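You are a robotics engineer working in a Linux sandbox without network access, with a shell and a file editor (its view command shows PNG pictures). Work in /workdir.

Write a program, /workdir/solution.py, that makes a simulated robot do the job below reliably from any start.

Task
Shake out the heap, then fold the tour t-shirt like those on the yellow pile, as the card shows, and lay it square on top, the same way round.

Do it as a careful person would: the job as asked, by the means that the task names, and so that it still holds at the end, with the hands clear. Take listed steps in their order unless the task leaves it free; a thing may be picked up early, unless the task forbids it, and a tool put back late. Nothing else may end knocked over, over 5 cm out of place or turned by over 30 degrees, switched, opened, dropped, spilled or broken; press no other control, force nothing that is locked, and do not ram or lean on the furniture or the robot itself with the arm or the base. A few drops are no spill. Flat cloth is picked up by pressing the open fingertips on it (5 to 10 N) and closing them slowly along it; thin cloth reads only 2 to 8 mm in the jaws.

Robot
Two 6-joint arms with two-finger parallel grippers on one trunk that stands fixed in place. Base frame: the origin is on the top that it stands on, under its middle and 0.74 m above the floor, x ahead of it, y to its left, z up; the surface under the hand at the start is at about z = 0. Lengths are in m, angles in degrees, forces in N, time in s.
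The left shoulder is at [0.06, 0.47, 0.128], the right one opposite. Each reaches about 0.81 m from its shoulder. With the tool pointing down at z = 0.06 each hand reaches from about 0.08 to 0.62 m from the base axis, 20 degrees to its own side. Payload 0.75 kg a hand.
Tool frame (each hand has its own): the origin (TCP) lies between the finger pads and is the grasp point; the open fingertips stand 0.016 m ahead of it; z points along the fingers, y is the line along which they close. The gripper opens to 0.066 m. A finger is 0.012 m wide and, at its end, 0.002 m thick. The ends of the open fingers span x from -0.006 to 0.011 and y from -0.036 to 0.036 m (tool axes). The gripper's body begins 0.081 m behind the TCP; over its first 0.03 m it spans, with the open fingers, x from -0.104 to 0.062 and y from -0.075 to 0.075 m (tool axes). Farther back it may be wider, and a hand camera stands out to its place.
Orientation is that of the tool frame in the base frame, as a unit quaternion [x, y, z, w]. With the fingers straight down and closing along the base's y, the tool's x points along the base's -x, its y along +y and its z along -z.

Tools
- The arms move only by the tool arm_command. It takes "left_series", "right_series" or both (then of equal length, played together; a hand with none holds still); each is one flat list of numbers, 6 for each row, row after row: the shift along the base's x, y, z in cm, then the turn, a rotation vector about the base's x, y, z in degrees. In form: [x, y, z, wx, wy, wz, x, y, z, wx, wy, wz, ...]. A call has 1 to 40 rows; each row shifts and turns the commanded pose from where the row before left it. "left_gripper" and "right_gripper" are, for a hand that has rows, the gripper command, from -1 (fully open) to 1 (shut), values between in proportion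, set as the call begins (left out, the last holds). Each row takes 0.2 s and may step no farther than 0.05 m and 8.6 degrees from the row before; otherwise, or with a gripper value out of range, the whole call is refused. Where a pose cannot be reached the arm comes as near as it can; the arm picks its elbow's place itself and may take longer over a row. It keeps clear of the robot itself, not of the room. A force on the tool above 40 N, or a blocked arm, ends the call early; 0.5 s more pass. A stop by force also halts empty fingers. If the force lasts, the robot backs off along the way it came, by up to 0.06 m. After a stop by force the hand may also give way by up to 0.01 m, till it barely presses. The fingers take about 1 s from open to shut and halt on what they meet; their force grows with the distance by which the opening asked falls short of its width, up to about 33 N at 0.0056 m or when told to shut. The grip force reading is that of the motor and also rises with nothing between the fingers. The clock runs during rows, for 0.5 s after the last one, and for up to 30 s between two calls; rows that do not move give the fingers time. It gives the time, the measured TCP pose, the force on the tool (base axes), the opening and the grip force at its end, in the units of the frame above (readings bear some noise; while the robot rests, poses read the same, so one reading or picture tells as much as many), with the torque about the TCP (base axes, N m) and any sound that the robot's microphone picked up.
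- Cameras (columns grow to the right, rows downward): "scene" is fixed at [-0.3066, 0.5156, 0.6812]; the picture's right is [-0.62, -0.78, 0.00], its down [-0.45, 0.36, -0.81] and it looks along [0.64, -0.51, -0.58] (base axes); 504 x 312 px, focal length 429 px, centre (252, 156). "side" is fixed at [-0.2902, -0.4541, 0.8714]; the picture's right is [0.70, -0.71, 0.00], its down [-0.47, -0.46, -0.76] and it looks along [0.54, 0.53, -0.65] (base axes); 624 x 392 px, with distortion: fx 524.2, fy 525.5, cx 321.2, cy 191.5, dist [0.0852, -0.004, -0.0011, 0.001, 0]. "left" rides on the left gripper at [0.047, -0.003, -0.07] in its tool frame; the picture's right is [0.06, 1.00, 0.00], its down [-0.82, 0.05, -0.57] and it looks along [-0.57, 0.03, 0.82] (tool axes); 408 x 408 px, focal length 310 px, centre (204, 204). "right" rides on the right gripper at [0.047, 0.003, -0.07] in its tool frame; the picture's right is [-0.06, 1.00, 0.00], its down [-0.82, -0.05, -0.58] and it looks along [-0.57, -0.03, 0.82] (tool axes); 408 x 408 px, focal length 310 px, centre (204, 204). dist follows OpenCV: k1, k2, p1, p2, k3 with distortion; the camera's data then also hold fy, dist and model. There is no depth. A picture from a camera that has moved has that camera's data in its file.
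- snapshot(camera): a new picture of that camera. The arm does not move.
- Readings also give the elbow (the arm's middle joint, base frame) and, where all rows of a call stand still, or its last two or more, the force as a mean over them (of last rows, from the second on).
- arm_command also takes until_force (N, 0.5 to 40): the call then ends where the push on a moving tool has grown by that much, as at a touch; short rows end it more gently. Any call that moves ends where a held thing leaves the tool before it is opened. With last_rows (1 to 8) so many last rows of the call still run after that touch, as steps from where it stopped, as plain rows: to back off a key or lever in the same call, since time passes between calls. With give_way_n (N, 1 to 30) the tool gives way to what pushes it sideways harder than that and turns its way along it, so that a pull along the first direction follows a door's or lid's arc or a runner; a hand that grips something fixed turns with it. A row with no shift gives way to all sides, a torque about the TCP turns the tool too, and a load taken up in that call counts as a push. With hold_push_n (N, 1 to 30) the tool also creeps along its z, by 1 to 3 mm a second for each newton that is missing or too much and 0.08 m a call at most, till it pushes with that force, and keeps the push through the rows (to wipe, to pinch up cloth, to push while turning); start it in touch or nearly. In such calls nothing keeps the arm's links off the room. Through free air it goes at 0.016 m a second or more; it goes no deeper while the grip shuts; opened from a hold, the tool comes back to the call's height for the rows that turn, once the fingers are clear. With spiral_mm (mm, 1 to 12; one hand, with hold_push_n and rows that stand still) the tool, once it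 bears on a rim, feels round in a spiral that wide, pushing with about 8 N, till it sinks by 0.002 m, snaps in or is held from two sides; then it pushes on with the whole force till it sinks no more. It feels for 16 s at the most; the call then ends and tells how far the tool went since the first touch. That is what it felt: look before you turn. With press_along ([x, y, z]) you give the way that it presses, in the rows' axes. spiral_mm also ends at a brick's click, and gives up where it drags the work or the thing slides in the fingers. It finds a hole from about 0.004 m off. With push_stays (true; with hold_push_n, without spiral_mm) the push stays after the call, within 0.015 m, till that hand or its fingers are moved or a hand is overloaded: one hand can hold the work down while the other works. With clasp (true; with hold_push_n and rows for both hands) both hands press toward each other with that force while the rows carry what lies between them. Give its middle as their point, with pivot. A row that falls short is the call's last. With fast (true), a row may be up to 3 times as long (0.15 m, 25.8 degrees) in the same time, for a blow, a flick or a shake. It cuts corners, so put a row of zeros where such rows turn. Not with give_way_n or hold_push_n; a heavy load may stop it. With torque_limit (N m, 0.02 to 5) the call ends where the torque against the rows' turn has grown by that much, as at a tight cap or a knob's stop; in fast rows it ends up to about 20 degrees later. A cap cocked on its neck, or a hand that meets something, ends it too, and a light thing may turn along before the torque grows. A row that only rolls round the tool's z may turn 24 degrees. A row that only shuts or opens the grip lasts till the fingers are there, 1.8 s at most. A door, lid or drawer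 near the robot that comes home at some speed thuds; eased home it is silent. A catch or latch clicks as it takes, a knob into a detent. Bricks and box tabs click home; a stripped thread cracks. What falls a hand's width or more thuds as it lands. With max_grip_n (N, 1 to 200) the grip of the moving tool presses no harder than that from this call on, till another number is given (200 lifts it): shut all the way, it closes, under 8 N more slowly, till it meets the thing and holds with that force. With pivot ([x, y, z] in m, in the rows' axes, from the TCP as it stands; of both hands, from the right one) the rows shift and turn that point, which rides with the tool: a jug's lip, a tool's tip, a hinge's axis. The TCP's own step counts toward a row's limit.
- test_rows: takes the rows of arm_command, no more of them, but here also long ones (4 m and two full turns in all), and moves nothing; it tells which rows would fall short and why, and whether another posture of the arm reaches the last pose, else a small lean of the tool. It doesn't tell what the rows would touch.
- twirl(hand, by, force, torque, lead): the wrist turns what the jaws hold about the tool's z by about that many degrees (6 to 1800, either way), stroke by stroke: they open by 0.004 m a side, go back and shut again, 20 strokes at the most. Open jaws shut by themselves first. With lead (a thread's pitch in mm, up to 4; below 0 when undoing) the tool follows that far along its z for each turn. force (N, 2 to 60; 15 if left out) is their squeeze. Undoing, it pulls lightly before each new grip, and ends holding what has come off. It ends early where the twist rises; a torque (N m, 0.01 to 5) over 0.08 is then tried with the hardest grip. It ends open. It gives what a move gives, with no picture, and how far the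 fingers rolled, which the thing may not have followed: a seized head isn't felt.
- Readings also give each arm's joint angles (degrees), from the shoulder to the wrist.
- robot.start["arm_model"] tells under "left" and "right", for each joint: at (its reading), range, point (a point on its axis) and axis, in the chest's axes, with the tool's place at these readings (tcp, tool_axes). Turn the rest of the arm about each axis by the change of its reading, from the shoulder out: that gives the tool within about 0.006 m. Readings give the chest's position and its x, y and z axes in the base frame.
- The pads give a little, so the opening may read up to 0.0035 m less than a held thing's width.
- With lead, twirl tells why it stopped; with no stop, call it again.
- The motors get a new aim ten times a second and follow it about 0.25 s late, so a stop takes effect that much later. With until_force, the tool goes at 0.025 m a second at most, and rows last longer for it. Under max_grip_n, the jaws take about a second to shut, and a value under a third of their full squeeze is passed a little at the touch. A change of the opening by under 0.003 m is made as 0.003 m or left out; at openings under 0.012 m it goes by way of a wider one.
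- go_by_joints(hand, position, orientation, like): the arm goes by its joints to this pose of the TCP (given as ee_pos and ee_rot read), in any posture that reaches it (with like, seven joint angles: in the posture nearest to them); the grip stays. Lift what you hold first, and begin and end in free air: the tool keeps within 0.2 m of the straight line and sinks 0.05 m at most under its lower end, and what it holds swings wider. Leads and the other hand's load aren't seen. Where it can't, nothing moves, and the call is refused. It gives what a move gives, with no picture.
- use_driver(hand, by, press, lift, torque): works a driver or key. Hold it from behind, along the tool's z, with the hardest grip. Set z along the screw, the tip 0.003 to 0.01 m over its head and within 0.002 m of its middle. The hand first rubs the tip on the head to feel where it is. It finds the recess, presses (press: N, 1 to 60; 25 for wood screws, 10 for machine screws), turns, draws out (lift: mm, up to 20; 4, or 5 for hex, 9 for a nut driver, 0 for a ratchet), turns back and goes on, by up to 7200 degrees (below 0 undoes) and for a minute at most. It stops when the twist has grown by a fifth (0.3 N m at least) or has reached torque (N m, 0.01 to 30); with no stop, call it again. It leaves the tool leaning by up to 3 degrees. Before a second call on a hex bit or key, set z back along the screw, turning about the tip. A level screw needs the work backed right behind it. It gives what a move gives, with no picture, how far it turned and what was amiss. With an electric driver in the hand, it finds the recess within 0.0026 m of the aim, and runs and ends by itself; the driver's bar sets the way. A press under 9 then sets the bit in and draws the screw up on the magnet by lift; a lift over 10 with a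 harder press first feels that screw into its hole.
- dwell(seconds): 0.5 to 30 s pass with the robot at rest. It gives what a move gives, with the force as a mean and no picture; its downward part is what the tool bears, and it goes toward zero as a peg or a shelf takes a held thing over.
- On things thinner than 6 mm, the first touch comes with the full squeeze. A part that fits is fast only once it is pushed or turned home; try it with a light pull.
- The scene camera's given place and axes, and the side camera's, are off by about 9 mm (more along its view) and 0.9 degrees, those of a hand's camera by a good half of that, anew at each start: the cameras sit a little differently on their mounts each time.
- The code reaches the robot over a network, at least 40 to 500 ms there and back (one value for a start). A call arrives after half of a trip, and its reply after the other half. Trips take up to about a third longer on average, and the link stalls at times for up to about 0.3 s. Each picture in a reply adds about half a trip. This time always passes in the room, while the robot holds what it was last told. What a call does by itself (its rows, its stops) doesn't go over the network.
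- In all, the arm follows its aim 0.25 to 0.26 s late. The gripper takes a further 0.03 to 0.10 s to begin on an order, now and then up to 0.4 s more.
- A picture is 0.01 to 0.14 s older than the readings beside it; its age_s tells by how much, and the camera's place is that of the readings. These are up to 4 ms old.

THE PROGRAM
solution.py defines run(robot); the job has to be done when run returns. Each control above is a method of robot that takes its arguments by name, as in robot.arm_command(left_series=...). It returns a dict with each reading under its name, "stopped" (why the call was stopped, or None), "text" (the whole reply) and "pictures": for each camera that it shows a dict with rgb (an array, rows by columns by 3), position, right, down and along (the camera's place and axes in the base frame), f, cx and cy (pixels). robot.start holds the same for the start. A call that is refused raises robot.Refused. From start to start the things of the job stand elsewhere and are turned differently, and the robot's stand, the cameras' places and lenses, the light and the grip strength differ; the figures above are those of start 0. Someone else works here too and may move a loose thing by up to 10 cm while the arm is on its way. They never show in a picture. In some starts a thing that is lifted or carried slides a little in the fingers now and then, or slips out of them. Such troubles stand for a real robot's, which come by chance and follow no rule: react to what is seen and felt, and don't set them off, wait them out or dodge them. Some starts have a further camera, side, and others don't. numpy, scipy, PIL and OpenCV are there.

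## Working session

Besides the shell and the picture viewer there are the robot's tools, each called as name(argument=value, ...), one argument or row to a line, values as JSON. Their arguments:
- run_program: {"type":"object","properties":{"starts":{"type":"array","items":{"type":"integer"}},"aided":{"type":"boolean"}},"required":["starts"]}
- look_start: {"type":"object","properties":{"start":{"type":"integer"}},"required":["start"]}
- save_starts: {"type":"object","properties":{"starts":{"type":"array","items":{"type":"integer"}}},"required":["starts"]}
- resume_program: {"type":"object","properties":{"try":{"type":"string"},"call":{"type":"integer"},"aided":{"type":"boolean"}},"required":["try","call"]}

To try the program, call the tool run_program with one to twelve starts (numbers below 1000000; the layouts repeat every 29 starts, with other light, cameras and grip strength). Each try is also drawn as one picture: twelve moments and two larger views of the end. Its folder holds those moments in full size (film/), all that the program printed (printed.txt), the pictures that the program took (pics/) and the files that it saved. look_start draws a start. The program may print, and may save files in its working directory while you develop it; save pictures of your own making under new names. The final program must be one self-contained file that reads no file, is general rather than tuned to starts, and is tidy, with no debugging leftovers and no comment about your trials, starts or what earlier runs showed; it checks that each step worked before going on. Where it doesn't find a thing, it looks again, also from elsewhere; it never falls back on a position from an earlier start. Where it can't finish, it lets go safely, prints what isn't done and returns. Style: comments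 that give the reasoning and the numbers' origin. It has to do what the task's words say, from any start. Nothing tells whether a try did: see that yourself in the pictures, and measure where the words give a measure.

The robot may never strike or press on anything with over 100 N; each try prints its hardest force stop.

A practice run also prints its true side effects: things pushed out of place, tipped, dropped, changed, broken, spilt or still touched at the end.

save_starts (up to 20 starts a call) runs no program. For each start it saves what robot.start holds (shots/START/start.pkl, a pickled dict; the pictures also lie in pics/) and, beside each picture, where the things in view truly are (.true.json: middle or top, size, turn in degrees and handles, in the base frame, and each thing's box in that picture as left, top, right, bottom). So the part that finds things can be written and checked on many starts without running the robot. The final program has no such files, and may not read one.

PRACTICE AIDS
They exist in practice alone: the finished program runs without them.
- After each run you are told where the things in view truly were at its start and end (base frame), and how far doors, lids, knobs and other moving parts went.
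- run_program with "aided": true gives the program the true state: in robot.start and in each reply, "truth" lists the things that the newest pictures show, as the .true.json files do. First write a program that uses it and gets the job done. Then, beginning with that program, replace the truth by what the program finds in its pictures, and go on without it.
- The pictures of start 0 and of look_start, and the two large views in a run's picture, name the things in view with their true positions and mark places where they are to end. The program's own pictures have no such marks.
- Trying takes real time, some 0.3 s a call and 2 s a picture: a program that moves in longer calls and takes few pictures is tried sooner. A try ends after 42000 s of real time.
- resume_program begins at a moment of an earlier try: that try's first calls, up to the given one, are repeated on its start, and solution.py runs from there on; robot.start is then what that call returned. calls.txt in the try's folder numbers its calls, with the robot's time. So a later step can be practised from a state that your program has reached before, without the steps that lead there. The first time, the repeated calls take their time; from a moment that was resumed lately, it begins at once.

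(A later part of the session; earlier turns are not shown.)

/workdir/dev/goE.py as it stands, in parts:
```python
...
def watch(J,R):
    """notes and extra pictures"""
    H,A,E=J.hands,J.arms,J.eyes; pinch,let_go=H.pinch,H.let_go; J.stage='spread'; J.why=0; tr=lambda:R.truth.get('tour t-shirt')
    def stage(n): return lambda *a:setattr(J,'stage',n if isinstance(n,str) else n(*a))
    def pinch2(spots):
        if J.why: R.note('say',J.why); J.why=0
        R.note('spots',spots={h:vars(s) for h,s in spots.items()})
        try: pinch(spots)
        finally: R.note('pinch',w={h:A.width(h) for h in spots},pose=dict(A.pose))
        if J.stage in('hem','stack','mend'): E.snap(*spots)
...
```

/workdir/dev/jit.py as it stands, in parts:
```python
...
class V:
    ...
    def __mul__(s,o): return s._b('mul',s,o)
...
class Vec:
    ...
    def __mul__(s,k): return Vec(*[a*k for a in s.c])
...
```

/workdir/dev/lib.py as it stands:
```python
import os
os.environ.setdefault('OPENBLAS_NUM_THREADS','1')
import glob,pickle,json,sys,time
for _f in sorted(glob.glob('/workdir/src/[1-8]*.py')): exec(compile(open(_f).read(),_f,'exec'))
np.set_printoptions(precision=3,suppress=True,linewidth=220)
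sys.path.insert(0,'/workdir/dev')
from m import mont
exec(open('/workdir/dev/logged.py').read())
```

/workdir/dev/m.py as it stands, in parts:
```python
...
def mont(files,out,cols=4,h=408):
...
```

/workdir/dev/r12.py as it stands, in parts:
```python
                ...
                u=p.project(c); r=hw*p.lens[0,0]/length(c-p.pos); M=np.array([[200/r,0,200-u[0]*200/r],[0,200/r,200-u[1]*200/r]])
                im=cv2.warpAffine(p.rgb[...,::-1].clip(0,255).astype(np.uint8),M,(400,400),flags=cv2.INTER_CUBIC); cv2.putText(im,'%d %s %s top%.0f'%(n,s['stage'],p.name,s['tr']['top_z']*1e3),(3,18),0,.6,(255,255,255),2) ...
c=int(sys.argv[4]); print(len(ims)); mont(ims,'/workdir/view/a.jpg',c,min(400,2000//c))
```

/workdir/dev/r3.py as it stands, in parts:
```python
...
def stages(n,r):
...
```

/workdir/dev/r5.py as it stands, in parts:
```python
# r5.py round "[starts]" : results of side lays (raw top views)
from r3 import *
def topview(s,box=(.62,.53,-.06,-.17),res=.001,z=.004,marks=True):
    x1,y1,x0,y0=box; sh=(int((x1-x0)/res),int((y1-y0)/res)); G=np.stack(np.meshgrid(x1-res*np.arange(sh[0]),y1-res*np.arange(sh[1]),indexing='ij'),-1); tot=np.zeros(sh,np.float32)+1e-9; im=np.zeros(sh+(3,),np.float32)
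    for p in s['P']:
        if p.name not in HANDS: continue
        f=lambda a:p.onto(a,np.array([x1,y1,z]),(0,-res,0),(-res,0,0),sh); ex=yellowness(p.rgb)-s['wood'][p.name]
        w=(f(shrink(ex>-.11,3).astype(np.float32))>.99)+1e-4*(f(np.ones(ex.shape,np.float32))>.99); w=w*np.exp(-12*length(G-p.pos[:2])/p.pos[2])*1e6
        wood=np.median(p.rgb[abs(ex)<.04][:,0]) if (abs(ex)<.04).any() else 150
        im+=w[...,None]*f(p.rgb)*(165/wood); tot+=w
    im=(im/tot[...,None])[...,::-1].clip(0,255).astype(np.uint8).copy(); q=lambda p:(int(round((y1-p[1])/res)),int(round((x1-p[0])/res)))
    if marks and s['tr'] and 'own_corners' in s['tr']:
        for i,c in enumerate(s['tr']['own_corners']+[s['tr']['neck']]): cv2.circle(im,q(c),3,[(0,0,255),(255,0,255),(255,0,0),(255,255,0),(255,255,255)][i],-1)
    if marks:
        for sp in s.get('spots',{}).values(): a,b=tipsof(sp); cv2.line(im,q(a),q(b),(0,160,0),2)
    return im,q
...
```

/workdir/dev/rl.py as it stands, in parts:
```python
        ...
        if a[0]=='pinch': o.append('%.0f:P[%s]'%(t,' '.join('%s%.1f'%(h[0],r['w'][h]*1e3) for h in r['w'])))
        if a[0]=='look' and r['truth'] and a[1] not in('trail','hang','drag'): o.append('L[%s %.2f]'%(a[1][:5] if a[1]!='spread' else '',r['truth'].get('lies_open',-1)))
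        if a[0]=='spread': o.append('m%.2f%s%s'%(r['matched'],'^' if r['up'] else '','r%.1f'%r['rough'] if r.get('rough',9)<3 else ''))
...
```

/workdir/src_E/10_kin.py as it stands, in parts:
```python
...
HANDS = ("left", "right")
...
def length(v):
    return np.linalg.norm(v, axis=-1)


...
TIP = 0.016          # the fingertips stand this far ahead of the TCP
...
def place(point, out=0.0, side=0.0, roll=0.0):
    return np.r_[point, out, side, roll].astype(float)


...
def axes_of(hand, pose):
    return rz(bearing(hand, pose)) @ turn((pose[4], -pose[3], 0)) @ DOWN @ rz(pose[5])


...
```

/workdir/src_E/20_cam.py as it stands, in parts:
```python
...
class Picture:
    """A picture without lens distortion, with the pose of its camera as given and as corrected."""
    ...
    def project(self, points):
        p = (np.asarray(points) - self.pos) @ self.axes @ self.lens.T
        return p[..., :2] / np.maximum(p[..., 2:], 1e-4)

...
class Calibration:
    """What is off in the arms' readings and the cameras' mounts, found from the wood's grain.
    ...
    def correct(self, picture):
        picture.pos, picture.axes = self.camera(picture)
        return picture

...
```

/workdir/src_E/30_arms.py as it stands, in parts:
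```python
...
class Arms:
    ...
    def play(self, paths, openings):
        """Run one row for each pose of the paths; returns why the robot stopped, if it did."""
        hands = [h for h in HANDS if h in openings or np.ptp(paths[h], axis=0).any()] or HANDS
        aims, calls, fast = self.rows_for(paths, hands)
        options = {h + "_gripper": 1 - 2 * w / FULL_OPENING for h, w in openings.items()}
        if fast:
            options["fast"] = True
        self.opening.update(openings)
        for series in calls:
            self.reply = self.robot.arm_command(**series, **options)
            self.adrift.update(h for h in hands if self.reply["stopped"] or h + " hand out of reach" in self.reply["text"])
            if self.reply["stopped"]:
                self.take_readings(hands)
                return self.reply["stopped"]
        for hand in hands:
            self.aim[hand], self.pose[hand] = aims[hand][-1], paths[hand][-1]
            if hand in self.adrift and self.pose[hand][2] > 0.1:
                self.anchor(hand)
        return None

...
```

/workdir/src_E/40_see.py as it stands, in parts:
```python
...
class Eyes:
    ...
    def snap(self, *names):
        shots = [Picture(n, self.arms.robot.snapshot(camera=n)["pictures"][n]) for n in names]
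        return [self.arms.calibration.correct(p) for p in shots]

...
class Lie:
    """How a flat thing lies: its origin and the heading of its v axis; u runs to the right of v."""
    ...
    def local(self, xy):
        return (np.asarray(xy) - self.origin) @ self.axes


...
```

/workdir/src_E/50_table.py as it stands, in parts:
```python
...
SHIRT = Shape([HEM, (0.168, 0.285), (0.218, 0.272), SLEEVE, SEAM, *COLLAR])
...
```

View /workdir/view/a.jpg

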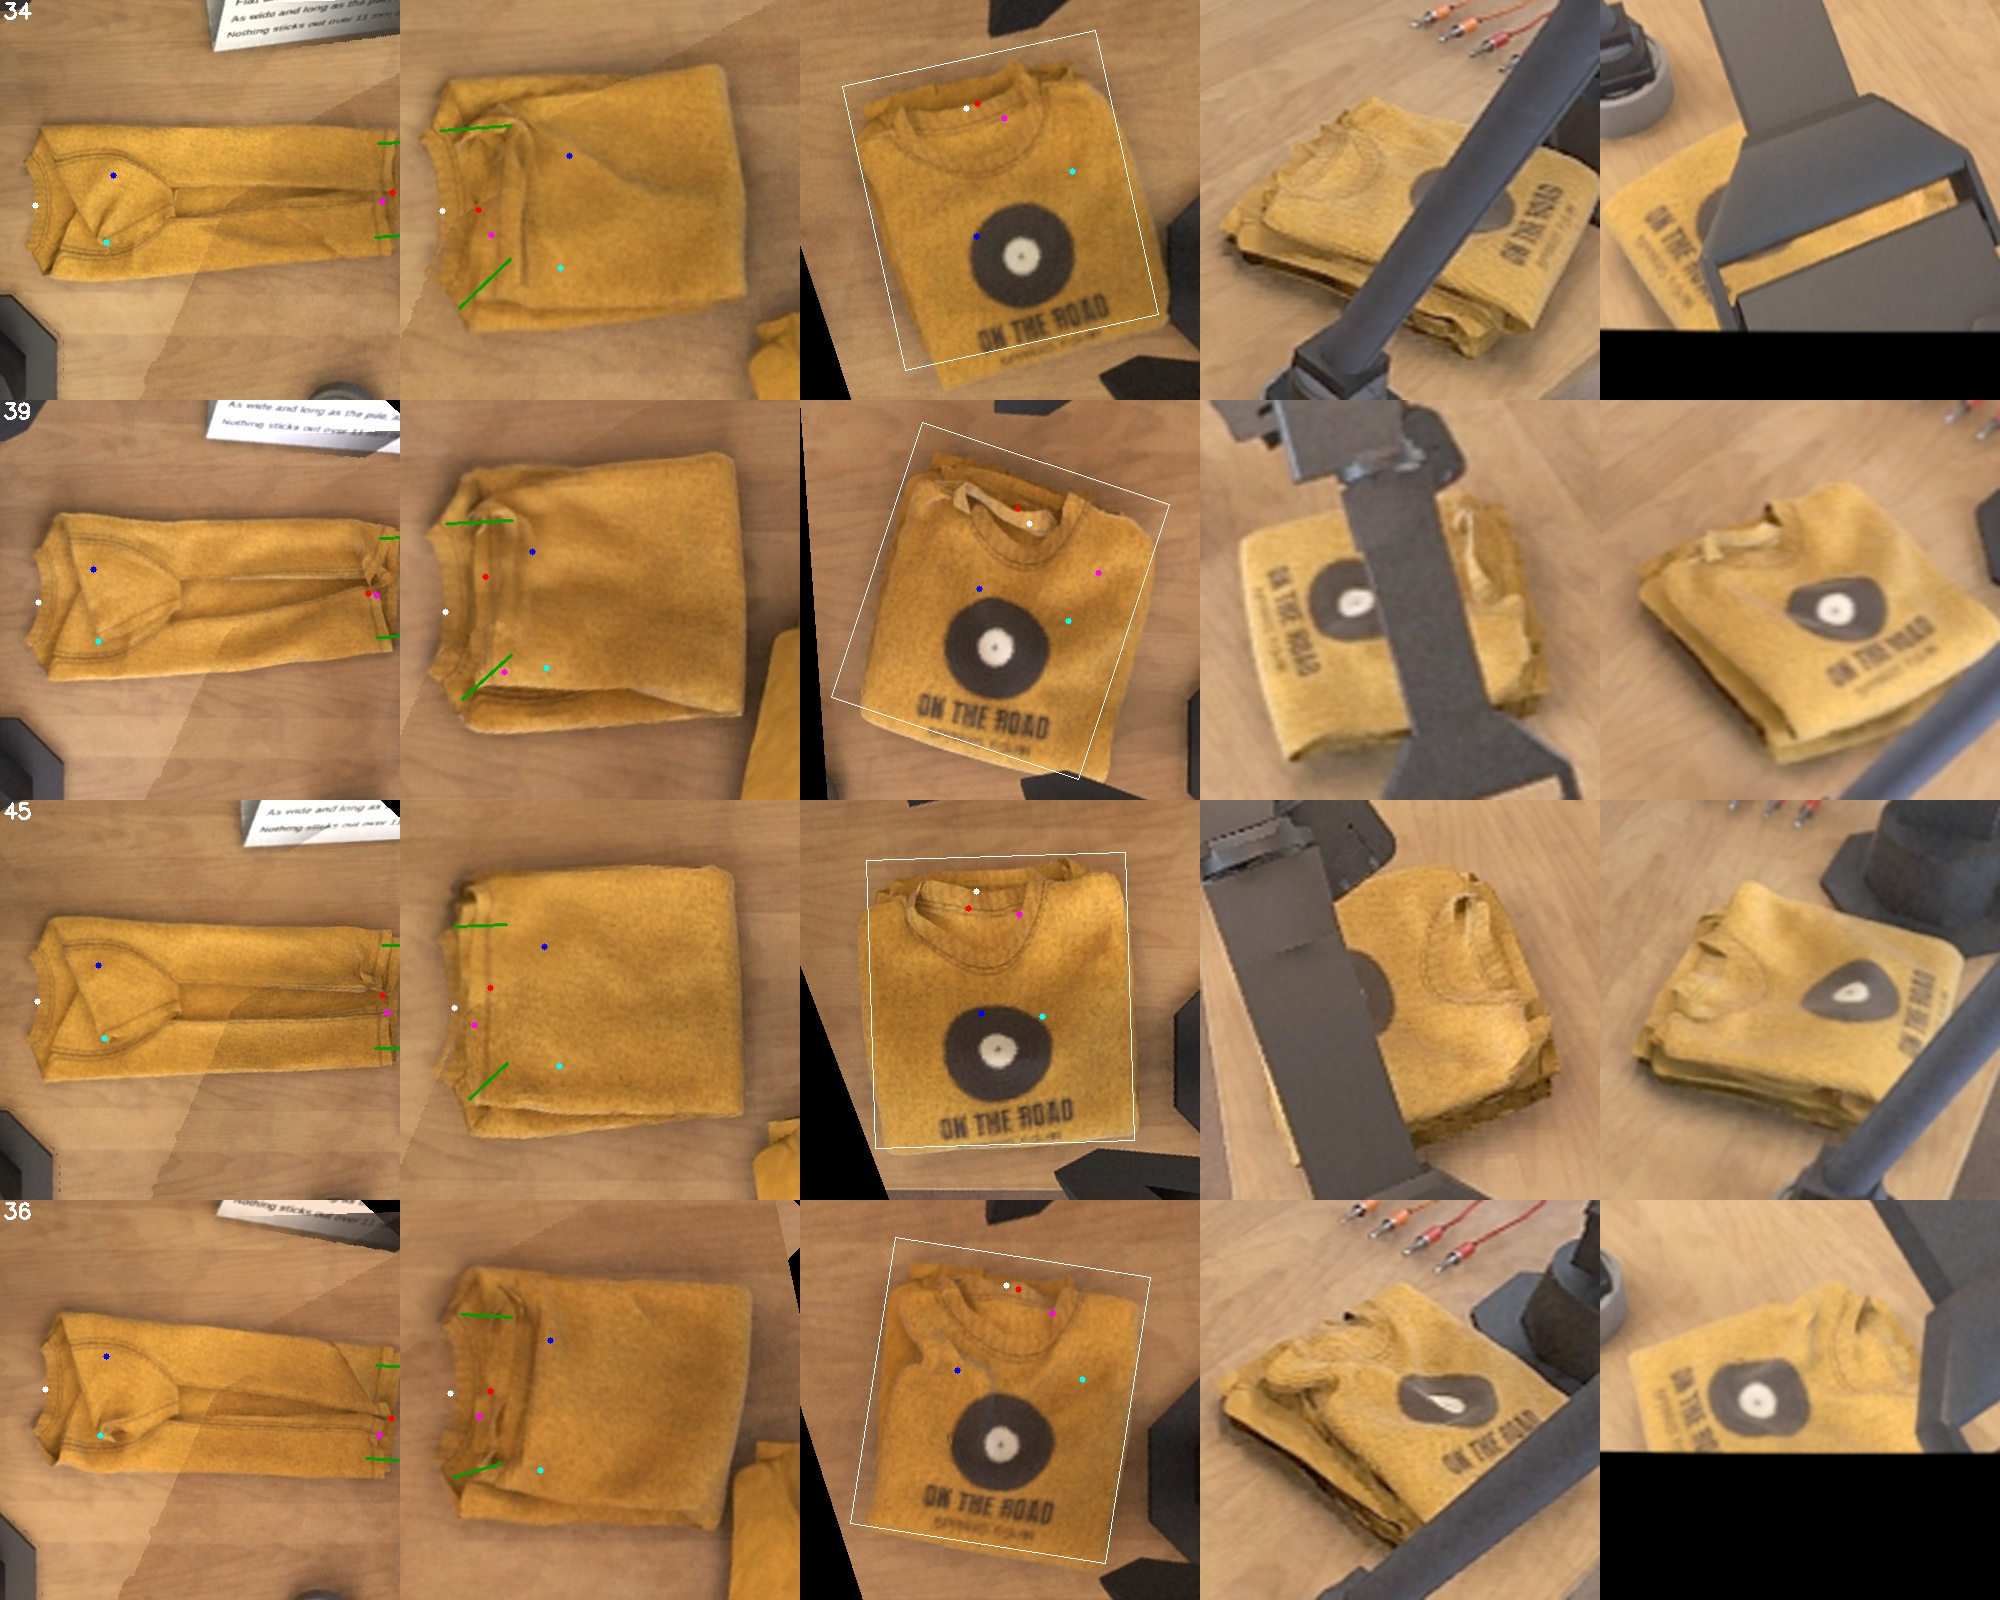

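```bash
cd /workdir/dev; python3 rl.py 021 "[29,57,42,43,46,49,54]"; cat > r26.py <<'E'
# r26.py round "[starts]" [t0 t1]: all looks of the spreading
from r5 import *
ims=[]; r=sys.argv[1]; t0,t1=map(float,sys.argv[3:5]) if len(sys.argv)>3 else (0,1e9)
for n in eval(sys.argv[2]):
    for s in stages(n,r):
        if s['stage'] not in('spread','keep','trail') or not t0<=s['t']<=t1: continue
        im,q=topview(s,(.58,.55,-.06,-.17),res=.0022)
        if 'lie' in s: cv2.polylines(im,[np.array([q(p) for p in s['lie'].place(SHIRT.corners)])],True,(255,255,255) if s['rep']['rec'] else (0,0,0),1)
        cv2.putText(im,'%d %s t%.0f %.2f'%(n,s['stage'][0],s['t'],s['tr']['lies_open'] if s['tr'] else 0),(3,18),0,.6,(255,255,255),2); ims.append(im)
print(len(ims)); mont(ims,'/workdir/view/a.jpg',6,290)
E
python3 r26.py 021 "[29,57]" 0 290
```

```text
== 29 wall 165 min sim 330: cal(1325,0.30) L[ 0.17] m0.23 31:P[l8.9] 227 52:P[l3.3] 529 65:P[r3.0] ENDS570 L[keep 0.61] m0.47 nr nr 86:P[l2.2] ENDS542 L[ 0.54] m0.40 m0.40 tip 107:P[l2.2] 449 123:P[l2.2] 491 136:P[r2.2] ENDS570 L[keep 0.61] m0.32 L[ 0.61] m0.50 tip 163:P[l2.2] 488 176:P[r3.0] ENDS570 L[keep 0.53] m0.41 197:P[l2.2] ENDS542 L[ 0.50] m0.43 m0.43 tip 220:P[l2.2] 379 236:P[l3.3] 447 251:P[l3.0] 444 264:P[r3.7] ENDS570 L[keep 0.53] m0.32 L[ 0.53] m0.36 sleeve 289:P[l3.3] 483 304:P[l3.7] 461 320:P[l3.7] 424 330:P[r33.7] END wall
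== 57 wall 162 min sim 336: cal(1555,0.23) L[ 0.17] m0.21 24:P[l9.1] 222 38:P[l1.8] 526 50:P[r1.8] ENDS570 L[keep 0.59] m0.46 70:P[l2.8] ENDS542 L[ 0.62] m0.43 m0.43 tip 91:P[l2.1] 450 105:P[l2.8] 478 120:P[l2.4] 520 132:P[r2.4] ENDS570 L[keep 0.52] m0.34 150:P[l3.2] ENDS542 L[ 0.53] m0.40 m0.40 tip 169:P[l2.1] 458 184:P[l3.2] 502 196:P[r2.4] ENDS570 L[keep 0.62] m0.50^ 215:P[l1.8] L[ 0.84] m0.65 side 237:P[l2.4 r2.4] L[ 0.90] m0.95r1.6 side 259:P[l2.4 r1.8] L[ 0.94] m1.05r1.1 side 286:P[l2.4 r2.1] L[ 0.97] m0.96r0.5 m0.97r0.5 312:P[l0.0 r2.1] L[ 0.99] m0.95r0.9 325:P[l1.4 r2.1] STOP(stopped in row 10 (left hand): the held ) T(stopped in row 10 (left hand): the held ) pile1 L[ 0.80] m0.71 END tmax
== 42 wall 165 min sim 346: cal(1425,0.31) L[ 0.17] m0.16 26:P[l9.7] 246 40:P[l2.2] 499 53:P[r2.2] ENDS570 L[keep 0.46] m0.73 L[ 0.46] m0.72 tip 77:P[l2.2] 514 90:P[r2.2] ENDS570 L[keep 0.57] m0.39^ 109:P[l2.2] ENDS542 L[ 0.57] m0.33 m0.33 sleeve 130:P[l3.6] 461 144:P[l3.2] 512 157:P[r2.2] ENDS570 L[keep 0.55] m0.44^ 176:P[l2.5] L[ 0.91] m0.95r1.9 side 198:P[l2.5 r2.5] L[ 0.91] m0.93r2.9 side 220:P[l2.5 r3.6] L[ 0.91] m0.89r2.7 side 243:P[l2.5 r2.5] L[ 0.97] m1.13^r0.7 side 267:P[l2.2 r2.2] L[ 0.94] m1.05r1.6 side 290:P[l2.5 r1.8] L[ 0.96] m1.16r0.5 m1.16r0.5 312:P[l2.2 r2.5] L[side- 0.74] m0.69 m0.69 327:P[l2.9 r1.8] L[side1 0.49] O478[183, 191, 199] 343:P[l2.5 r3.2] END wall
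== 43 wall 168 min sim 304: cal(1495,0.41) L[ 0.17] m0.17 22:P[l9.0] 211 46:P[l7.6] 518 58:P[r2.3] ENDS570 L[keep 0.54] m0.48 76:P[l2.1] ENDS542 L[ 0.54] m0.33 m0.33 sleeve 94:P[l1.8] 473 113:P[l3.9] 487 125:P[r2.3] ENDS570 L[keep 0.61] m0.34 143:P[l2.3] L[ 0.67] m0.38 tip 166:P[l2.1] 456 183:P[l2.1] 503 195:P[r2.3] ENDS570 L[keep 0.52] m0.41 L[ 0.52] m0.33 tip 218:P[l2.1] 465 237:P[l6.2] 489 249:P[r2.3] ENDS570 L[keep 0.53] m0.38 271:P[l2.3] L[ 0.71] m0.61^ sleeve 297:P[l2.8] END wall
== 46 wall 166 min sim 334: cal(1565,0.33) L[ 0.17] m0.17 40:P[l7.4] 226 57:P[l2.3] 507 72:P[r2.2] ENDS570 L[keep 0.49] m0.42 L[ 0.49] m0.41 tip 104:P[l2.2] 462 122:P[l4.7] 420 143:P[l0.0] T(a pinch came up empty) L[ 0.32] m0.28 158:P[l9.8] 193 175:P[l2.8] 455 193:P[l2.4] 465 210:P[l3.1] 423 229:P[r6.0] ENDS570 L[keep 0.57] m0.45^ 253:P[l2.5] ENDS542 REACH L[ 0.60] m0.40 m0.40 sleeve 284:P[l3.0] 474 301:P[l3.0] 489 315:P[r2.2] ENDS570 END wall
== 49 wall 159 min sim 322: cal(1608,0.28) L[ 0.17] m0.19 27:P[l9.0] 213 42:P[l2.0] 501 55:P[r2.2] ENDS570 L[keep 0.56] m0.46 75:P[l2.0] ENDS542 REACH REACH REACH L[ 0.33] m0.19 m0.19 nr nr nr nr nr nr nr tip nr nr nr nr nr nr nr 100:P[l0.0] T(a pinch came up empty) L[ 0.34] m0.18 nr nr nr nr nr nr nr nr nr nr nr nr nr nr nr nr nr nr nr nr nr nr nr nr nr nr nr nr nr nr nr nr nr 116:P[l0.0] L[ 0.34] nr nr nr nr nr nr nr nr nr nr nr nr nr nr nr nr nr nr nr nr nr nr nr nr nr nr nr nr nr nr nr nr nr nr nr nr nr nr nr nr nr nr nr nr nr STOP(stopped in row 8 (right hand): the force) 129:P[l66.0] L[ 0.34] nr nr nr nr nr nr nr nr nr nr nr nr nr nr nr nr nr nr 143:P[l9.0] REACH T(the shirt is not in sight) REACH REACH pile1 L[ 0.22] m0.18 166:P[l9.0] STOP(stopped in row 34 (left hand): the force) T(stopped in row 34 (left hand): the force) pile1 L[ 0.22] m0.23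 190:P[l10.0] 270 205:P[l3.0] 489 218:P[r2.8] ENDS570 L[keep 0.71] m0.77 237:P[l2.4] L[ 0.92] m1.17^r2.2 side 260:P[l2.0 r2.2] L[ 0.93] m1.09^r1.9 side 283:P[l2.0 r2.0] L[ 0.94] m1.12^r1.9 side 305:P[l3.2 r2.2] L[ 0.92] m1.08r2.1 END tmax
== 54 wall 164 min sim 353: cal(1528,0.30) L[ 0.17] m0.25 31:P[l8.8] 211 51:P[l3.6] 505 65:P[r2.2] ENDS570 L[keep 0.60] m0.61 85:P[l2.8] ENDS542 L[ 0.65] m0.58 109:P[l2.0 r2.8] L[ 0.90] m0.89^ side 132:P[l2.4 r3.6] L[ 0.86] m0.72 side 155:P[l2.6 r3.2] L[ 0.89] m0.84r1.8 side 178:P[l2.4 r3.2] L[ 0.92] m0.98r1.2 side 202:P[l2.4 r3.2] L[ 0.93] m1.14r1.0 m1.14r1.0 226:P[l2.4 r2.4] L[side- 0.72] m0.70 m0.70 243:P[l2.2 r3.2] L[side1 0.48] O469[169, 182, 201] 263:P[l4.4 r3.2] c[-24, -20] L[hem 0.25] O233[187, 203, 202] pile1 295:P[l2.6 r7.8] L[stack 0.25] O229[186, 203, 198] pile1 319:P[l3.6 r8.4] L[stack 0.24] O221[186, 204, 197] pile1 STOP(stopped in row 1 (left hand): the held t) 343:P[l4.4 r4.0] T(a hand has only one half of the bundle) pile1 L[ 0.23] m0.29 END tmax
33
```

View /workdir/view/a.jpg

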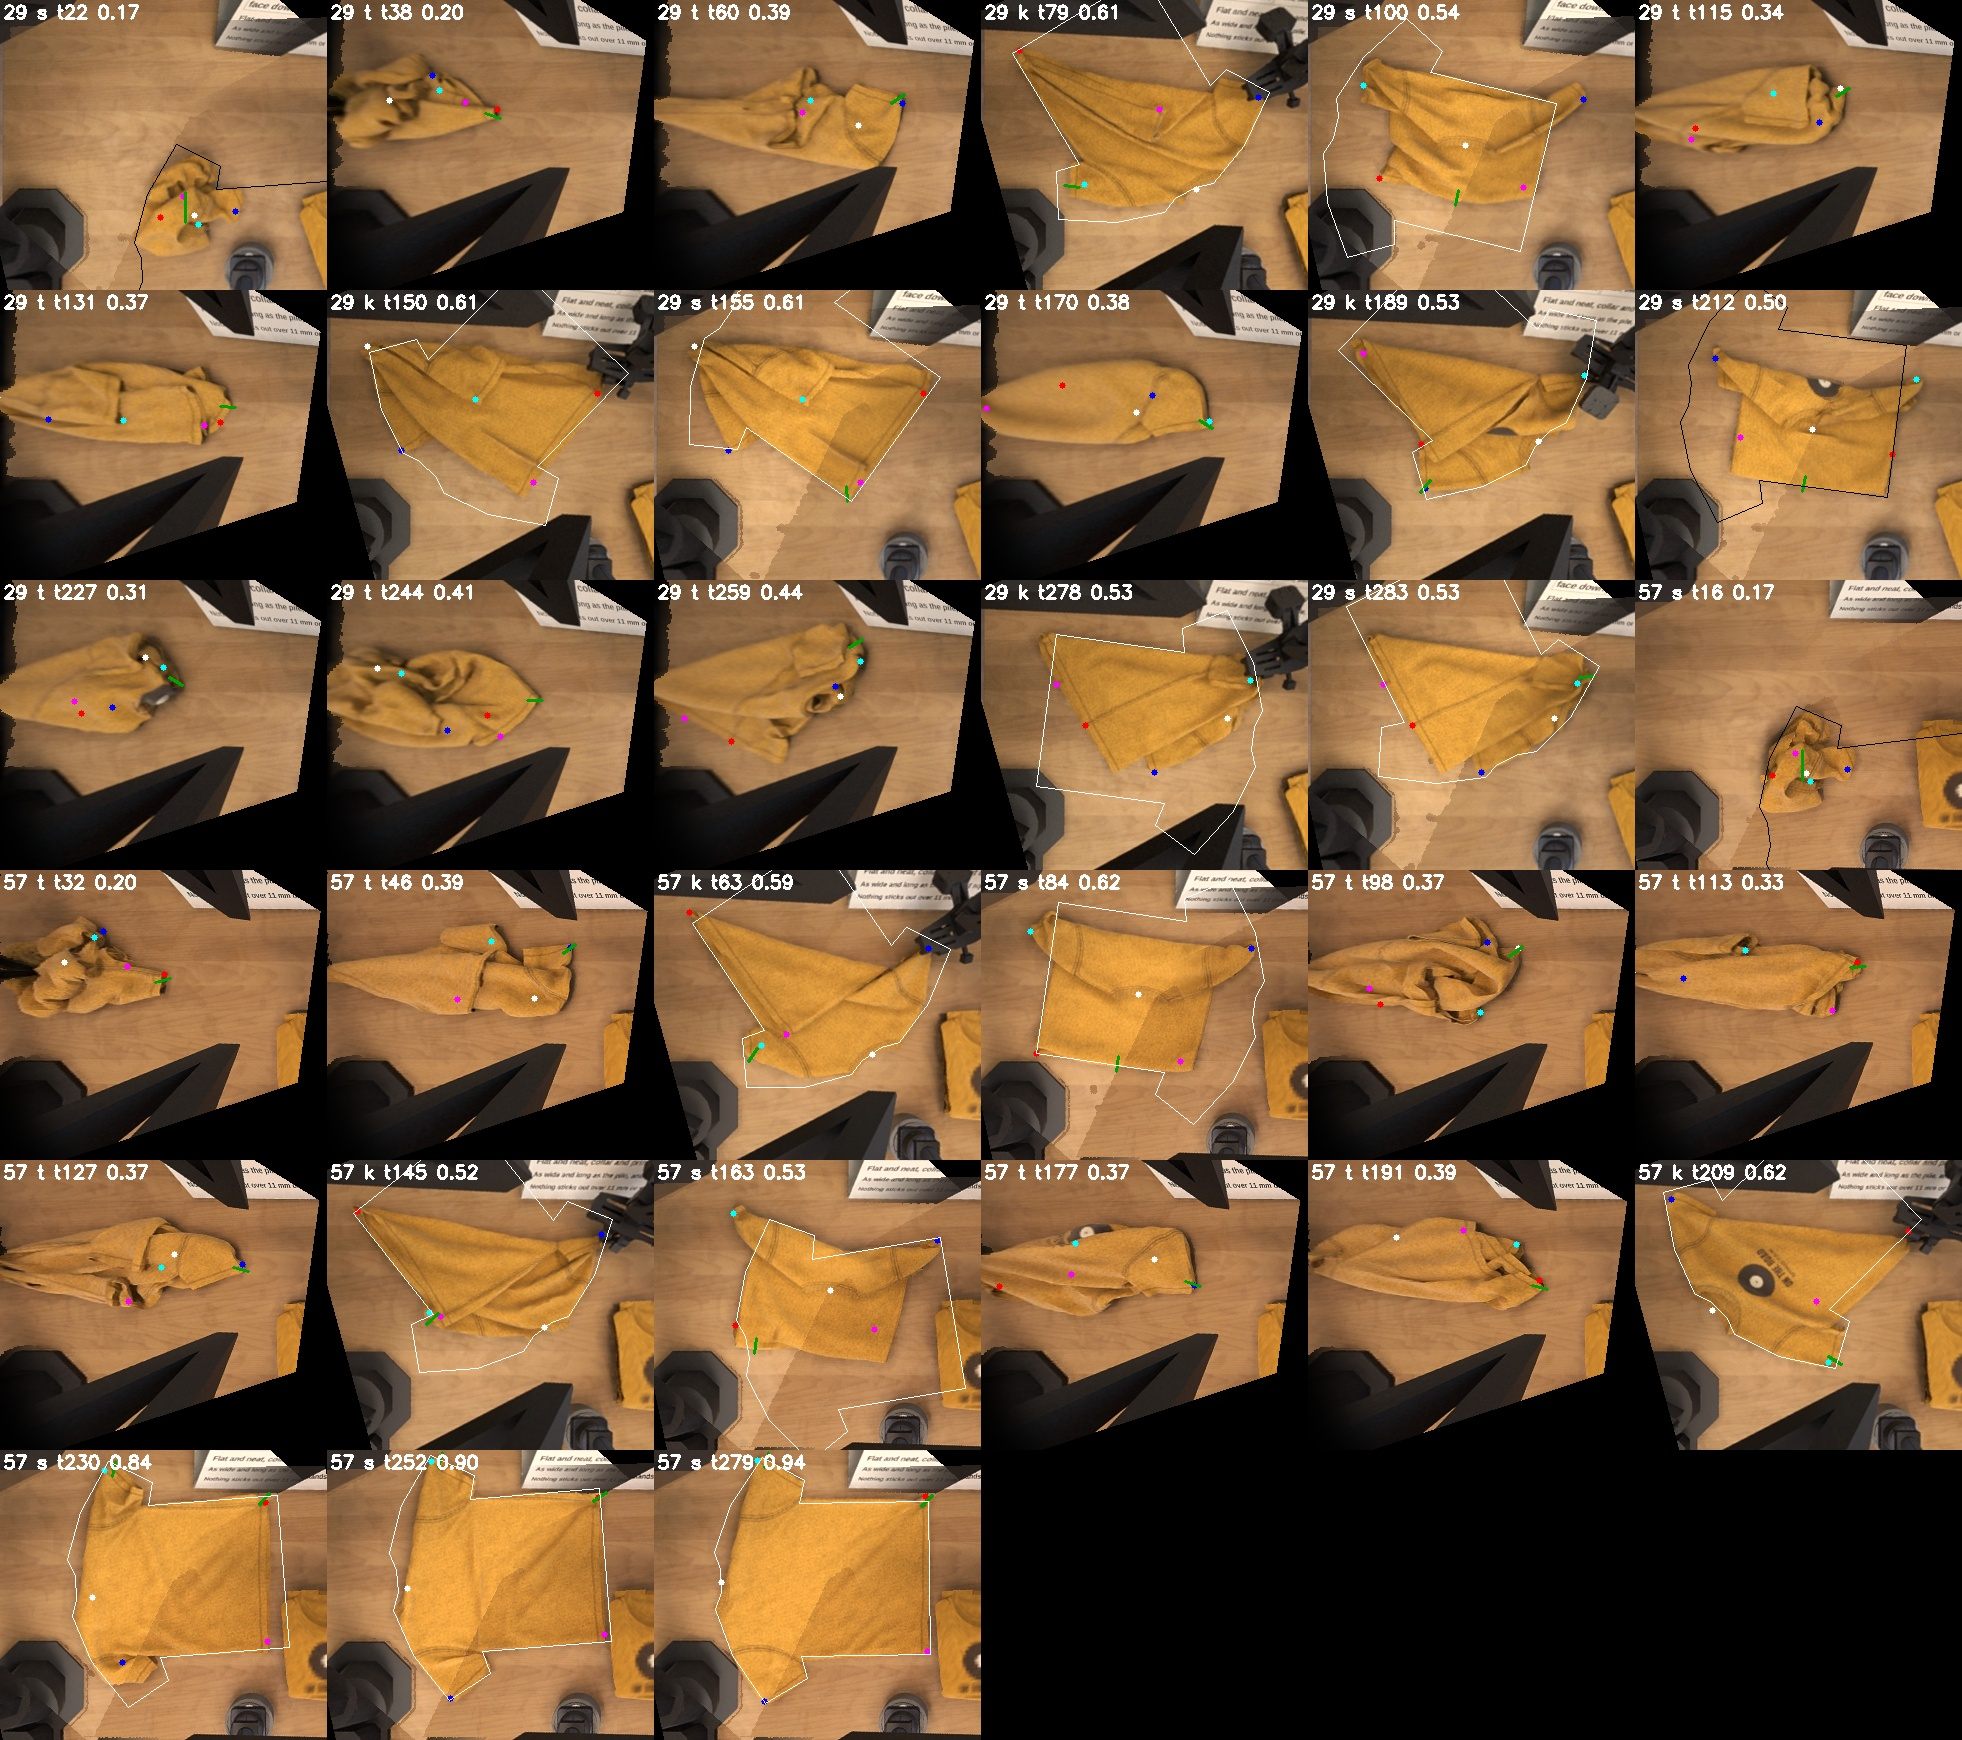

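```bash
cd /workdir/dev; cat > r21.py <<'E'
# r21.py round "[starts]" : states after side lays
from r5 import *
ims=[]; r=sys.argv[1]
for n in eval(sys.argv[2]):
    S=stages(n,r)
    for i,s in enumerate(S):
        if s['stage']!='spread' or 'lie' not in s or not i: continue
        p=S[i-1]
        if not('spots' in p and(p['stage']=='keep' or p['stage']=='spread' and len(p['spots'])==2)): continue
        if s['tr']['lies_open']<.66: continue
        im,q=topview(s,(.58,.55,-.06,-.15),res=.0018); R=s['rep']
        cv2.polylines(im,[np.array([q(p) for p in s['lie'].place(SHIRT.corners)])],True,(255,255,255) if R['rec'] else (0,0,0),1)
        cv2.putText(im,'%d t%.0f %.2f r%.1f'%(n,s['t'],s['tr']['lies_open'],R.get('rough',0)),(3,18),0,.7,(255,255,255),2); ims.append(im)
print(len(ims)); mont(ims,'/workdir/view/a.jpg',5,355)
E
python3 r21.py 021 "[36,42,49,54,45]"
```

```text
25
```

View /workdir/view/a.jpg

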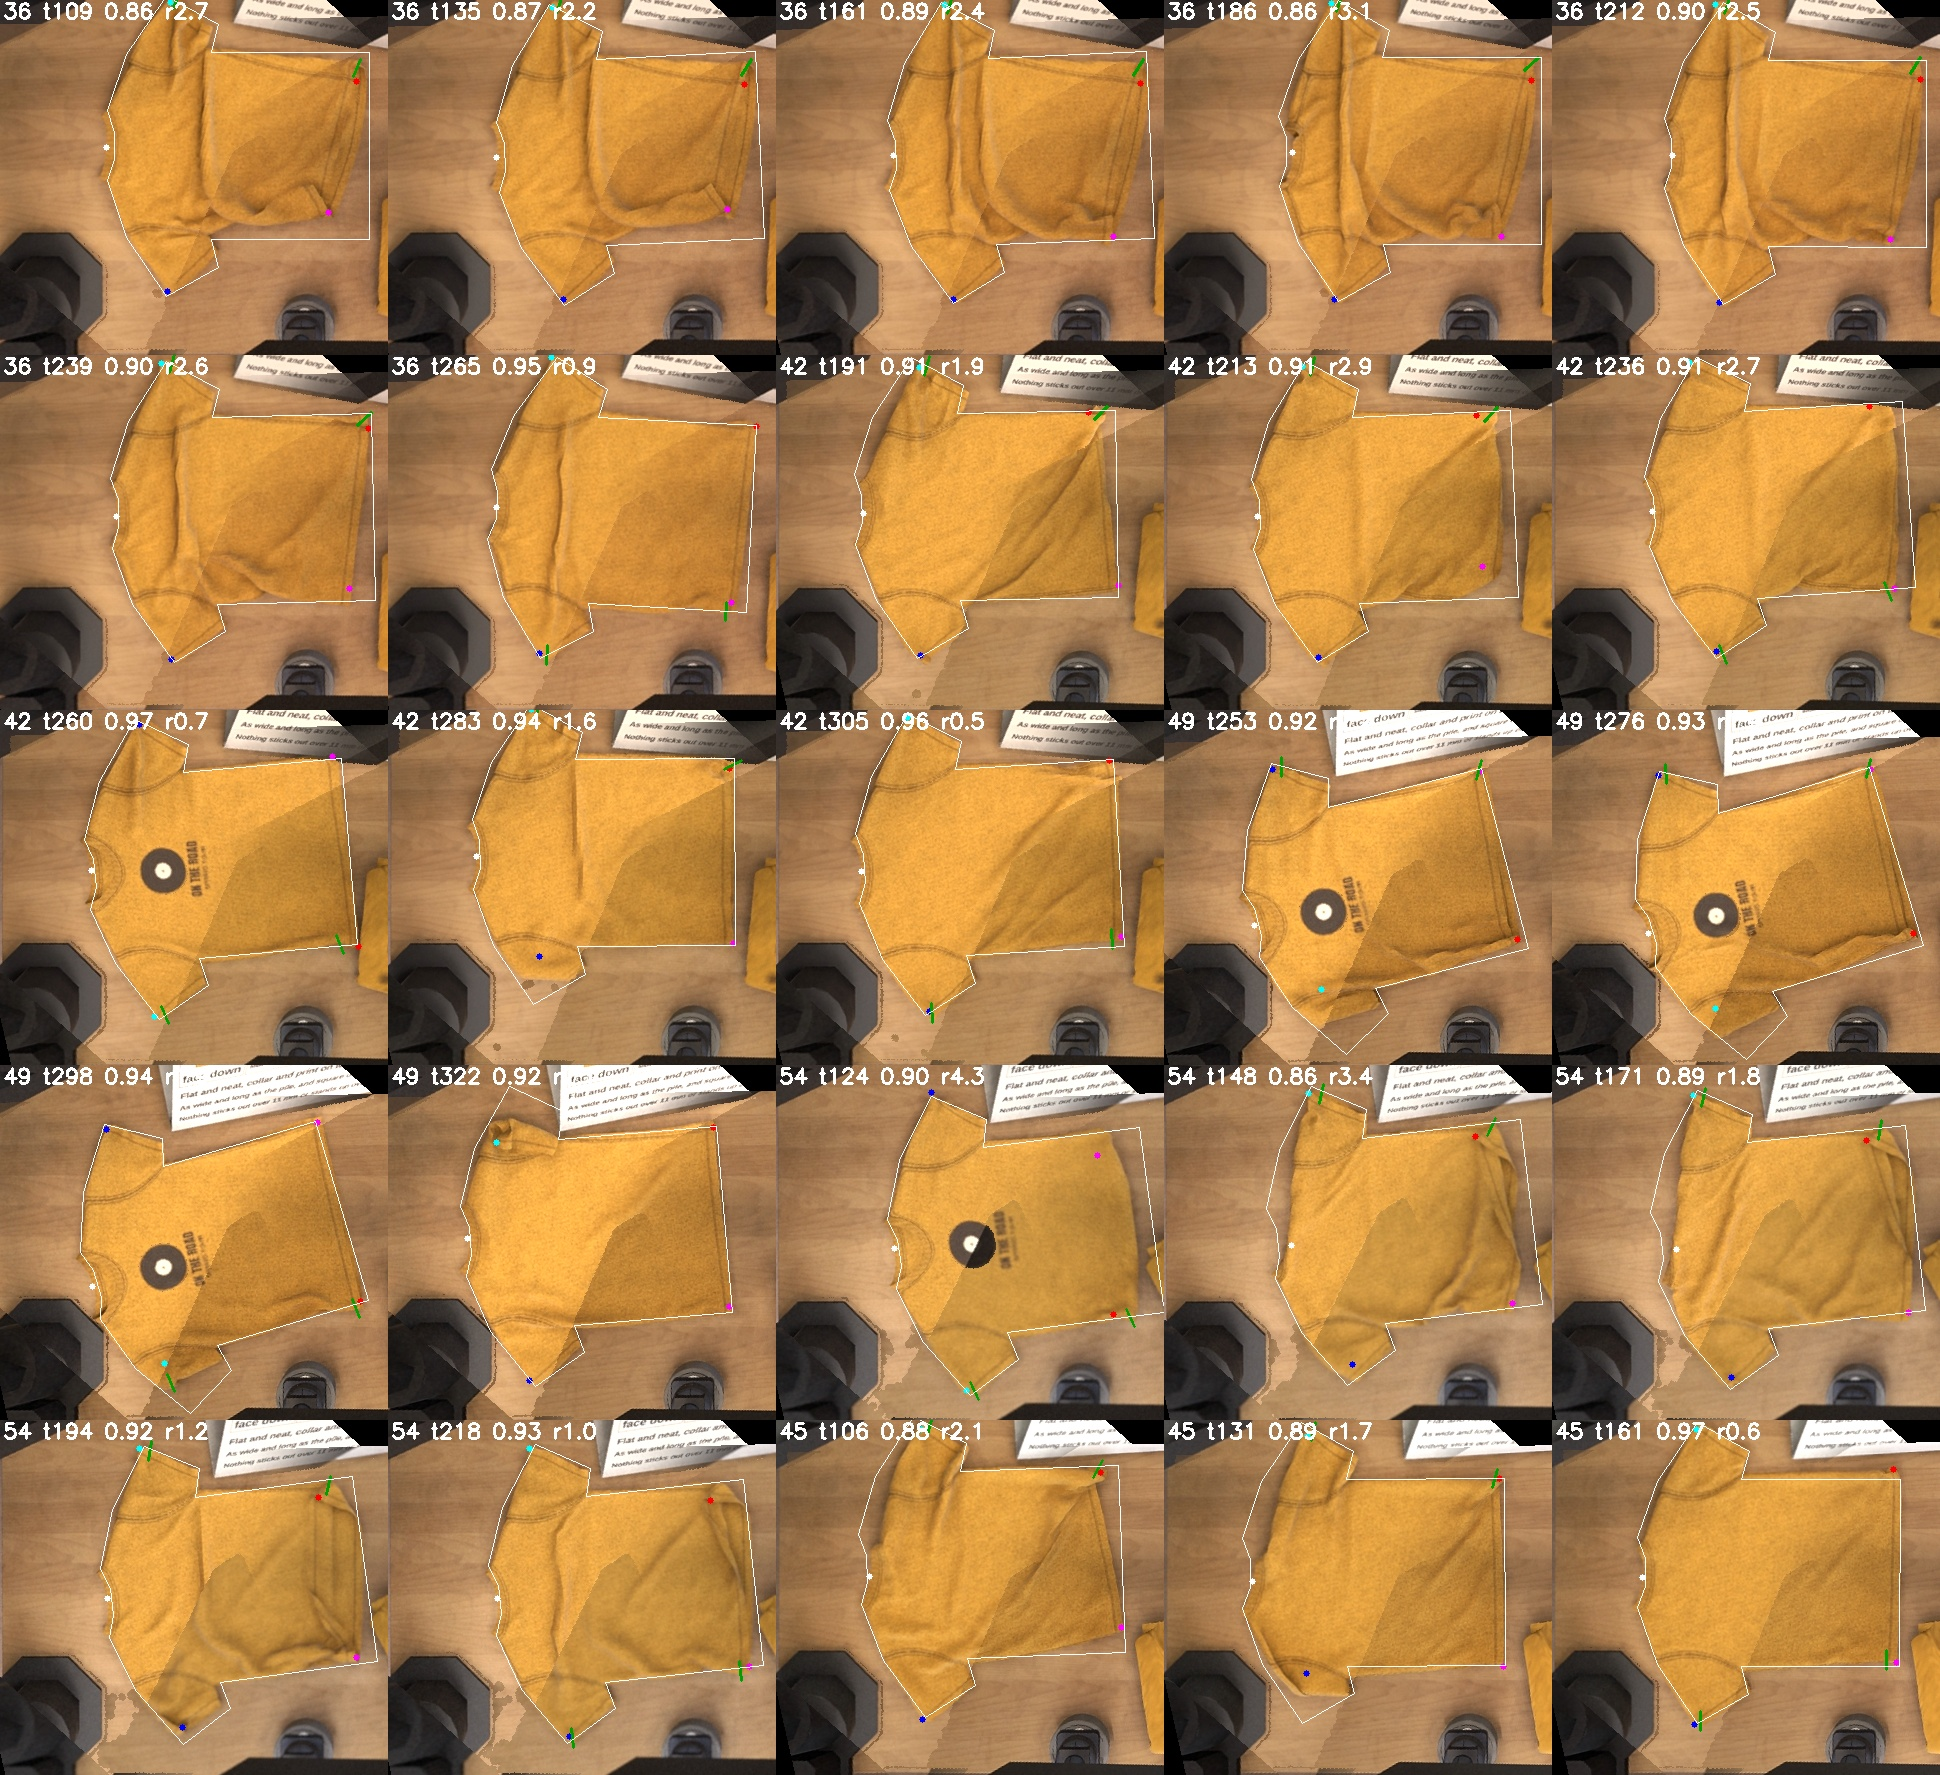

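```bash
cd /workdir/dev; cat > r27.py <<'E'
# r27.py round "[starts]" : stack pinch, hang, release
from r5 import *
r=sys.argv[1]; rows=[]
def gam(im): im=im[...,::-1].astype(np.float32); return (255*(im/im.max())**.7).astype(np.uint8)
for n in eval(sys.argv[2]):
    G=L(n,r); C=Calibration(['left','right','scene','side']); ims=[]; state=None; 
    p0=[e[4] for e in G if e[0]=='note' and e[3][0]=='pile'][0]; l=Lie(p0['origin'],p0['way'])
    i0=max(i for i,e in enumerate(G) if e[0]=='note' and e[3][0]=='pinch'); tag='pinch'
    C.errors=[e[4] for e in G if e[0]=='note' and e[3][0]=='cal'][0]['errors']
    for k,t,w,a,rep in G[i0:]:
        if k=='note':
            if a[0]=='release':
                tag='rel'; print(n,'release',{h:(np.r_[l.local((p[:3]+TIP*axes_of(h,p)[:,2])[:2]),p[2]-.041]*1e3).round() for h,p in rep['pose'].items()},rep['w'])
            if a[0]=='look' and a[1]=='hang':
                t=rep['truth']; f=lambda x:np.c_[l.local(np.array(x)[:,:2]),np.array(x)[:,2]-.041].__mul__(1e3).round().astype(int).tolist()
                print(n,'hang corners',f(t['corners']),'own',f(t['own_corners']),'neck',f([t['neck']]),{h:(np.r_[l.local((p[:3]+TIP*axes_of(h,p)[:,2])[:2]),(p[:3]+TIP*axes_of(h,p)[:,2])[2]-.041]*1e3).round() for h,p in rep['pose'].items()})
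        if k=='arm_command':
            if tag=='rel': break
            tag='hang'
        if k=='snapshot':
            p=C.correct(Picture(a['camera'],rep['pictures'][a['camera']]))
            if p.name in HANDS: im=gam(p.rgb[40:380,34:374])
            elif p.name=='scene' or tag=='hang':
                c=np.r_[l.origin,.07] if tag=='rel' else np.r_[l.place((0,-.12)),.17]; u=p.project(c); k=.17*p.lens[0,0]/length(c-p.pos); im=gam(cv2.getRectSubPix(p.rgb,(int(2*k),int(2*k)),tuple(map(float,u))))
            else: continue
            im=cv2.resize(im,(285,285),interpolation=cv2.INTER_CUBIC); cv2.putText(im,'%d %s %s'%(n,tag,p.name),(3,18),0,.6,(255,255,255),2); ims.append(im)
    rows.append(np.hstack((ims+[ims[0]*0]*7)[:7]))
cv2.imwrite('/workdir/view/a.jpg',np.vstack(rows))
E
python3 r27.py 021 "[34,39,45,36]"
```

```text
34 hang corners [[123, -118, 63], [-91, -119, 206], [-87, -149, 156], [124, -151, 79]] own [[0, -124, 224], [22, -136, 215], [-18, -141, 126], [67, -137, 168]] neck [[-9, -134, 229]] {'left': array([ -62., -128.,  216.]), 'right': array([  61., -128.,  216.])}
34 release {'left': array([-61.,  63.,  40.]), 'right': array([61., 63., 25.])} {'left': 0.0051, 'right': 0.0062}
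39 hang corners [[-55, -84, 25], [-92, -137, 168], [132, -148, 73], [137, -114, 58]] own [[-18, -136, 215], [69, -135, 211], [-12, -136, 156], [63, -130, 163]] neck [[-15, -168, 202]] {'left': array([ -62., -127.,  214.]), 'right': array([  62., -127.,  214.])}
39 release {'left': array([-62.,  65.,  43.]), 'right': array([61., 65., 31.])} {'left': 0.0067, 'right': 0.0065}
45 hang corners [[-93, -98, 215], [-101, -138, 172], [115, -138, 57], [115, -102, 57]] own [[-25, -134, 216], [21, -131, 211], [-14, -126, 136], [36, -111, 124]] neck [[-19, -153, 220]] {'left': array([ -62., -122.,  217.]), 'right': array([  62., -122.,  217.])}
45 release {'left': array([-61.,  72.,  45.]), 'right': array([61., 72., 32.])} {'left': 0.0048, 'right': 0.0046}
36 hang corners [[-72, -103, 170], [-77, -164, 184], [111, -142, 54], [105, -94, 76]] own [[-12, -134, 235], [27, -145, 227], [-35, -141, 172], [64, -131, 183]] neck [[-11, -127, 244]] {'left': array([ -62., -124.,  221.]), 'right': array([  61., -124.,  221.])}
36 release {'left': array([-61.,  75.,  38.]), 'right': array([61., 75., 25.])} {'left': 0.0044, 'right': 0.0044}
```

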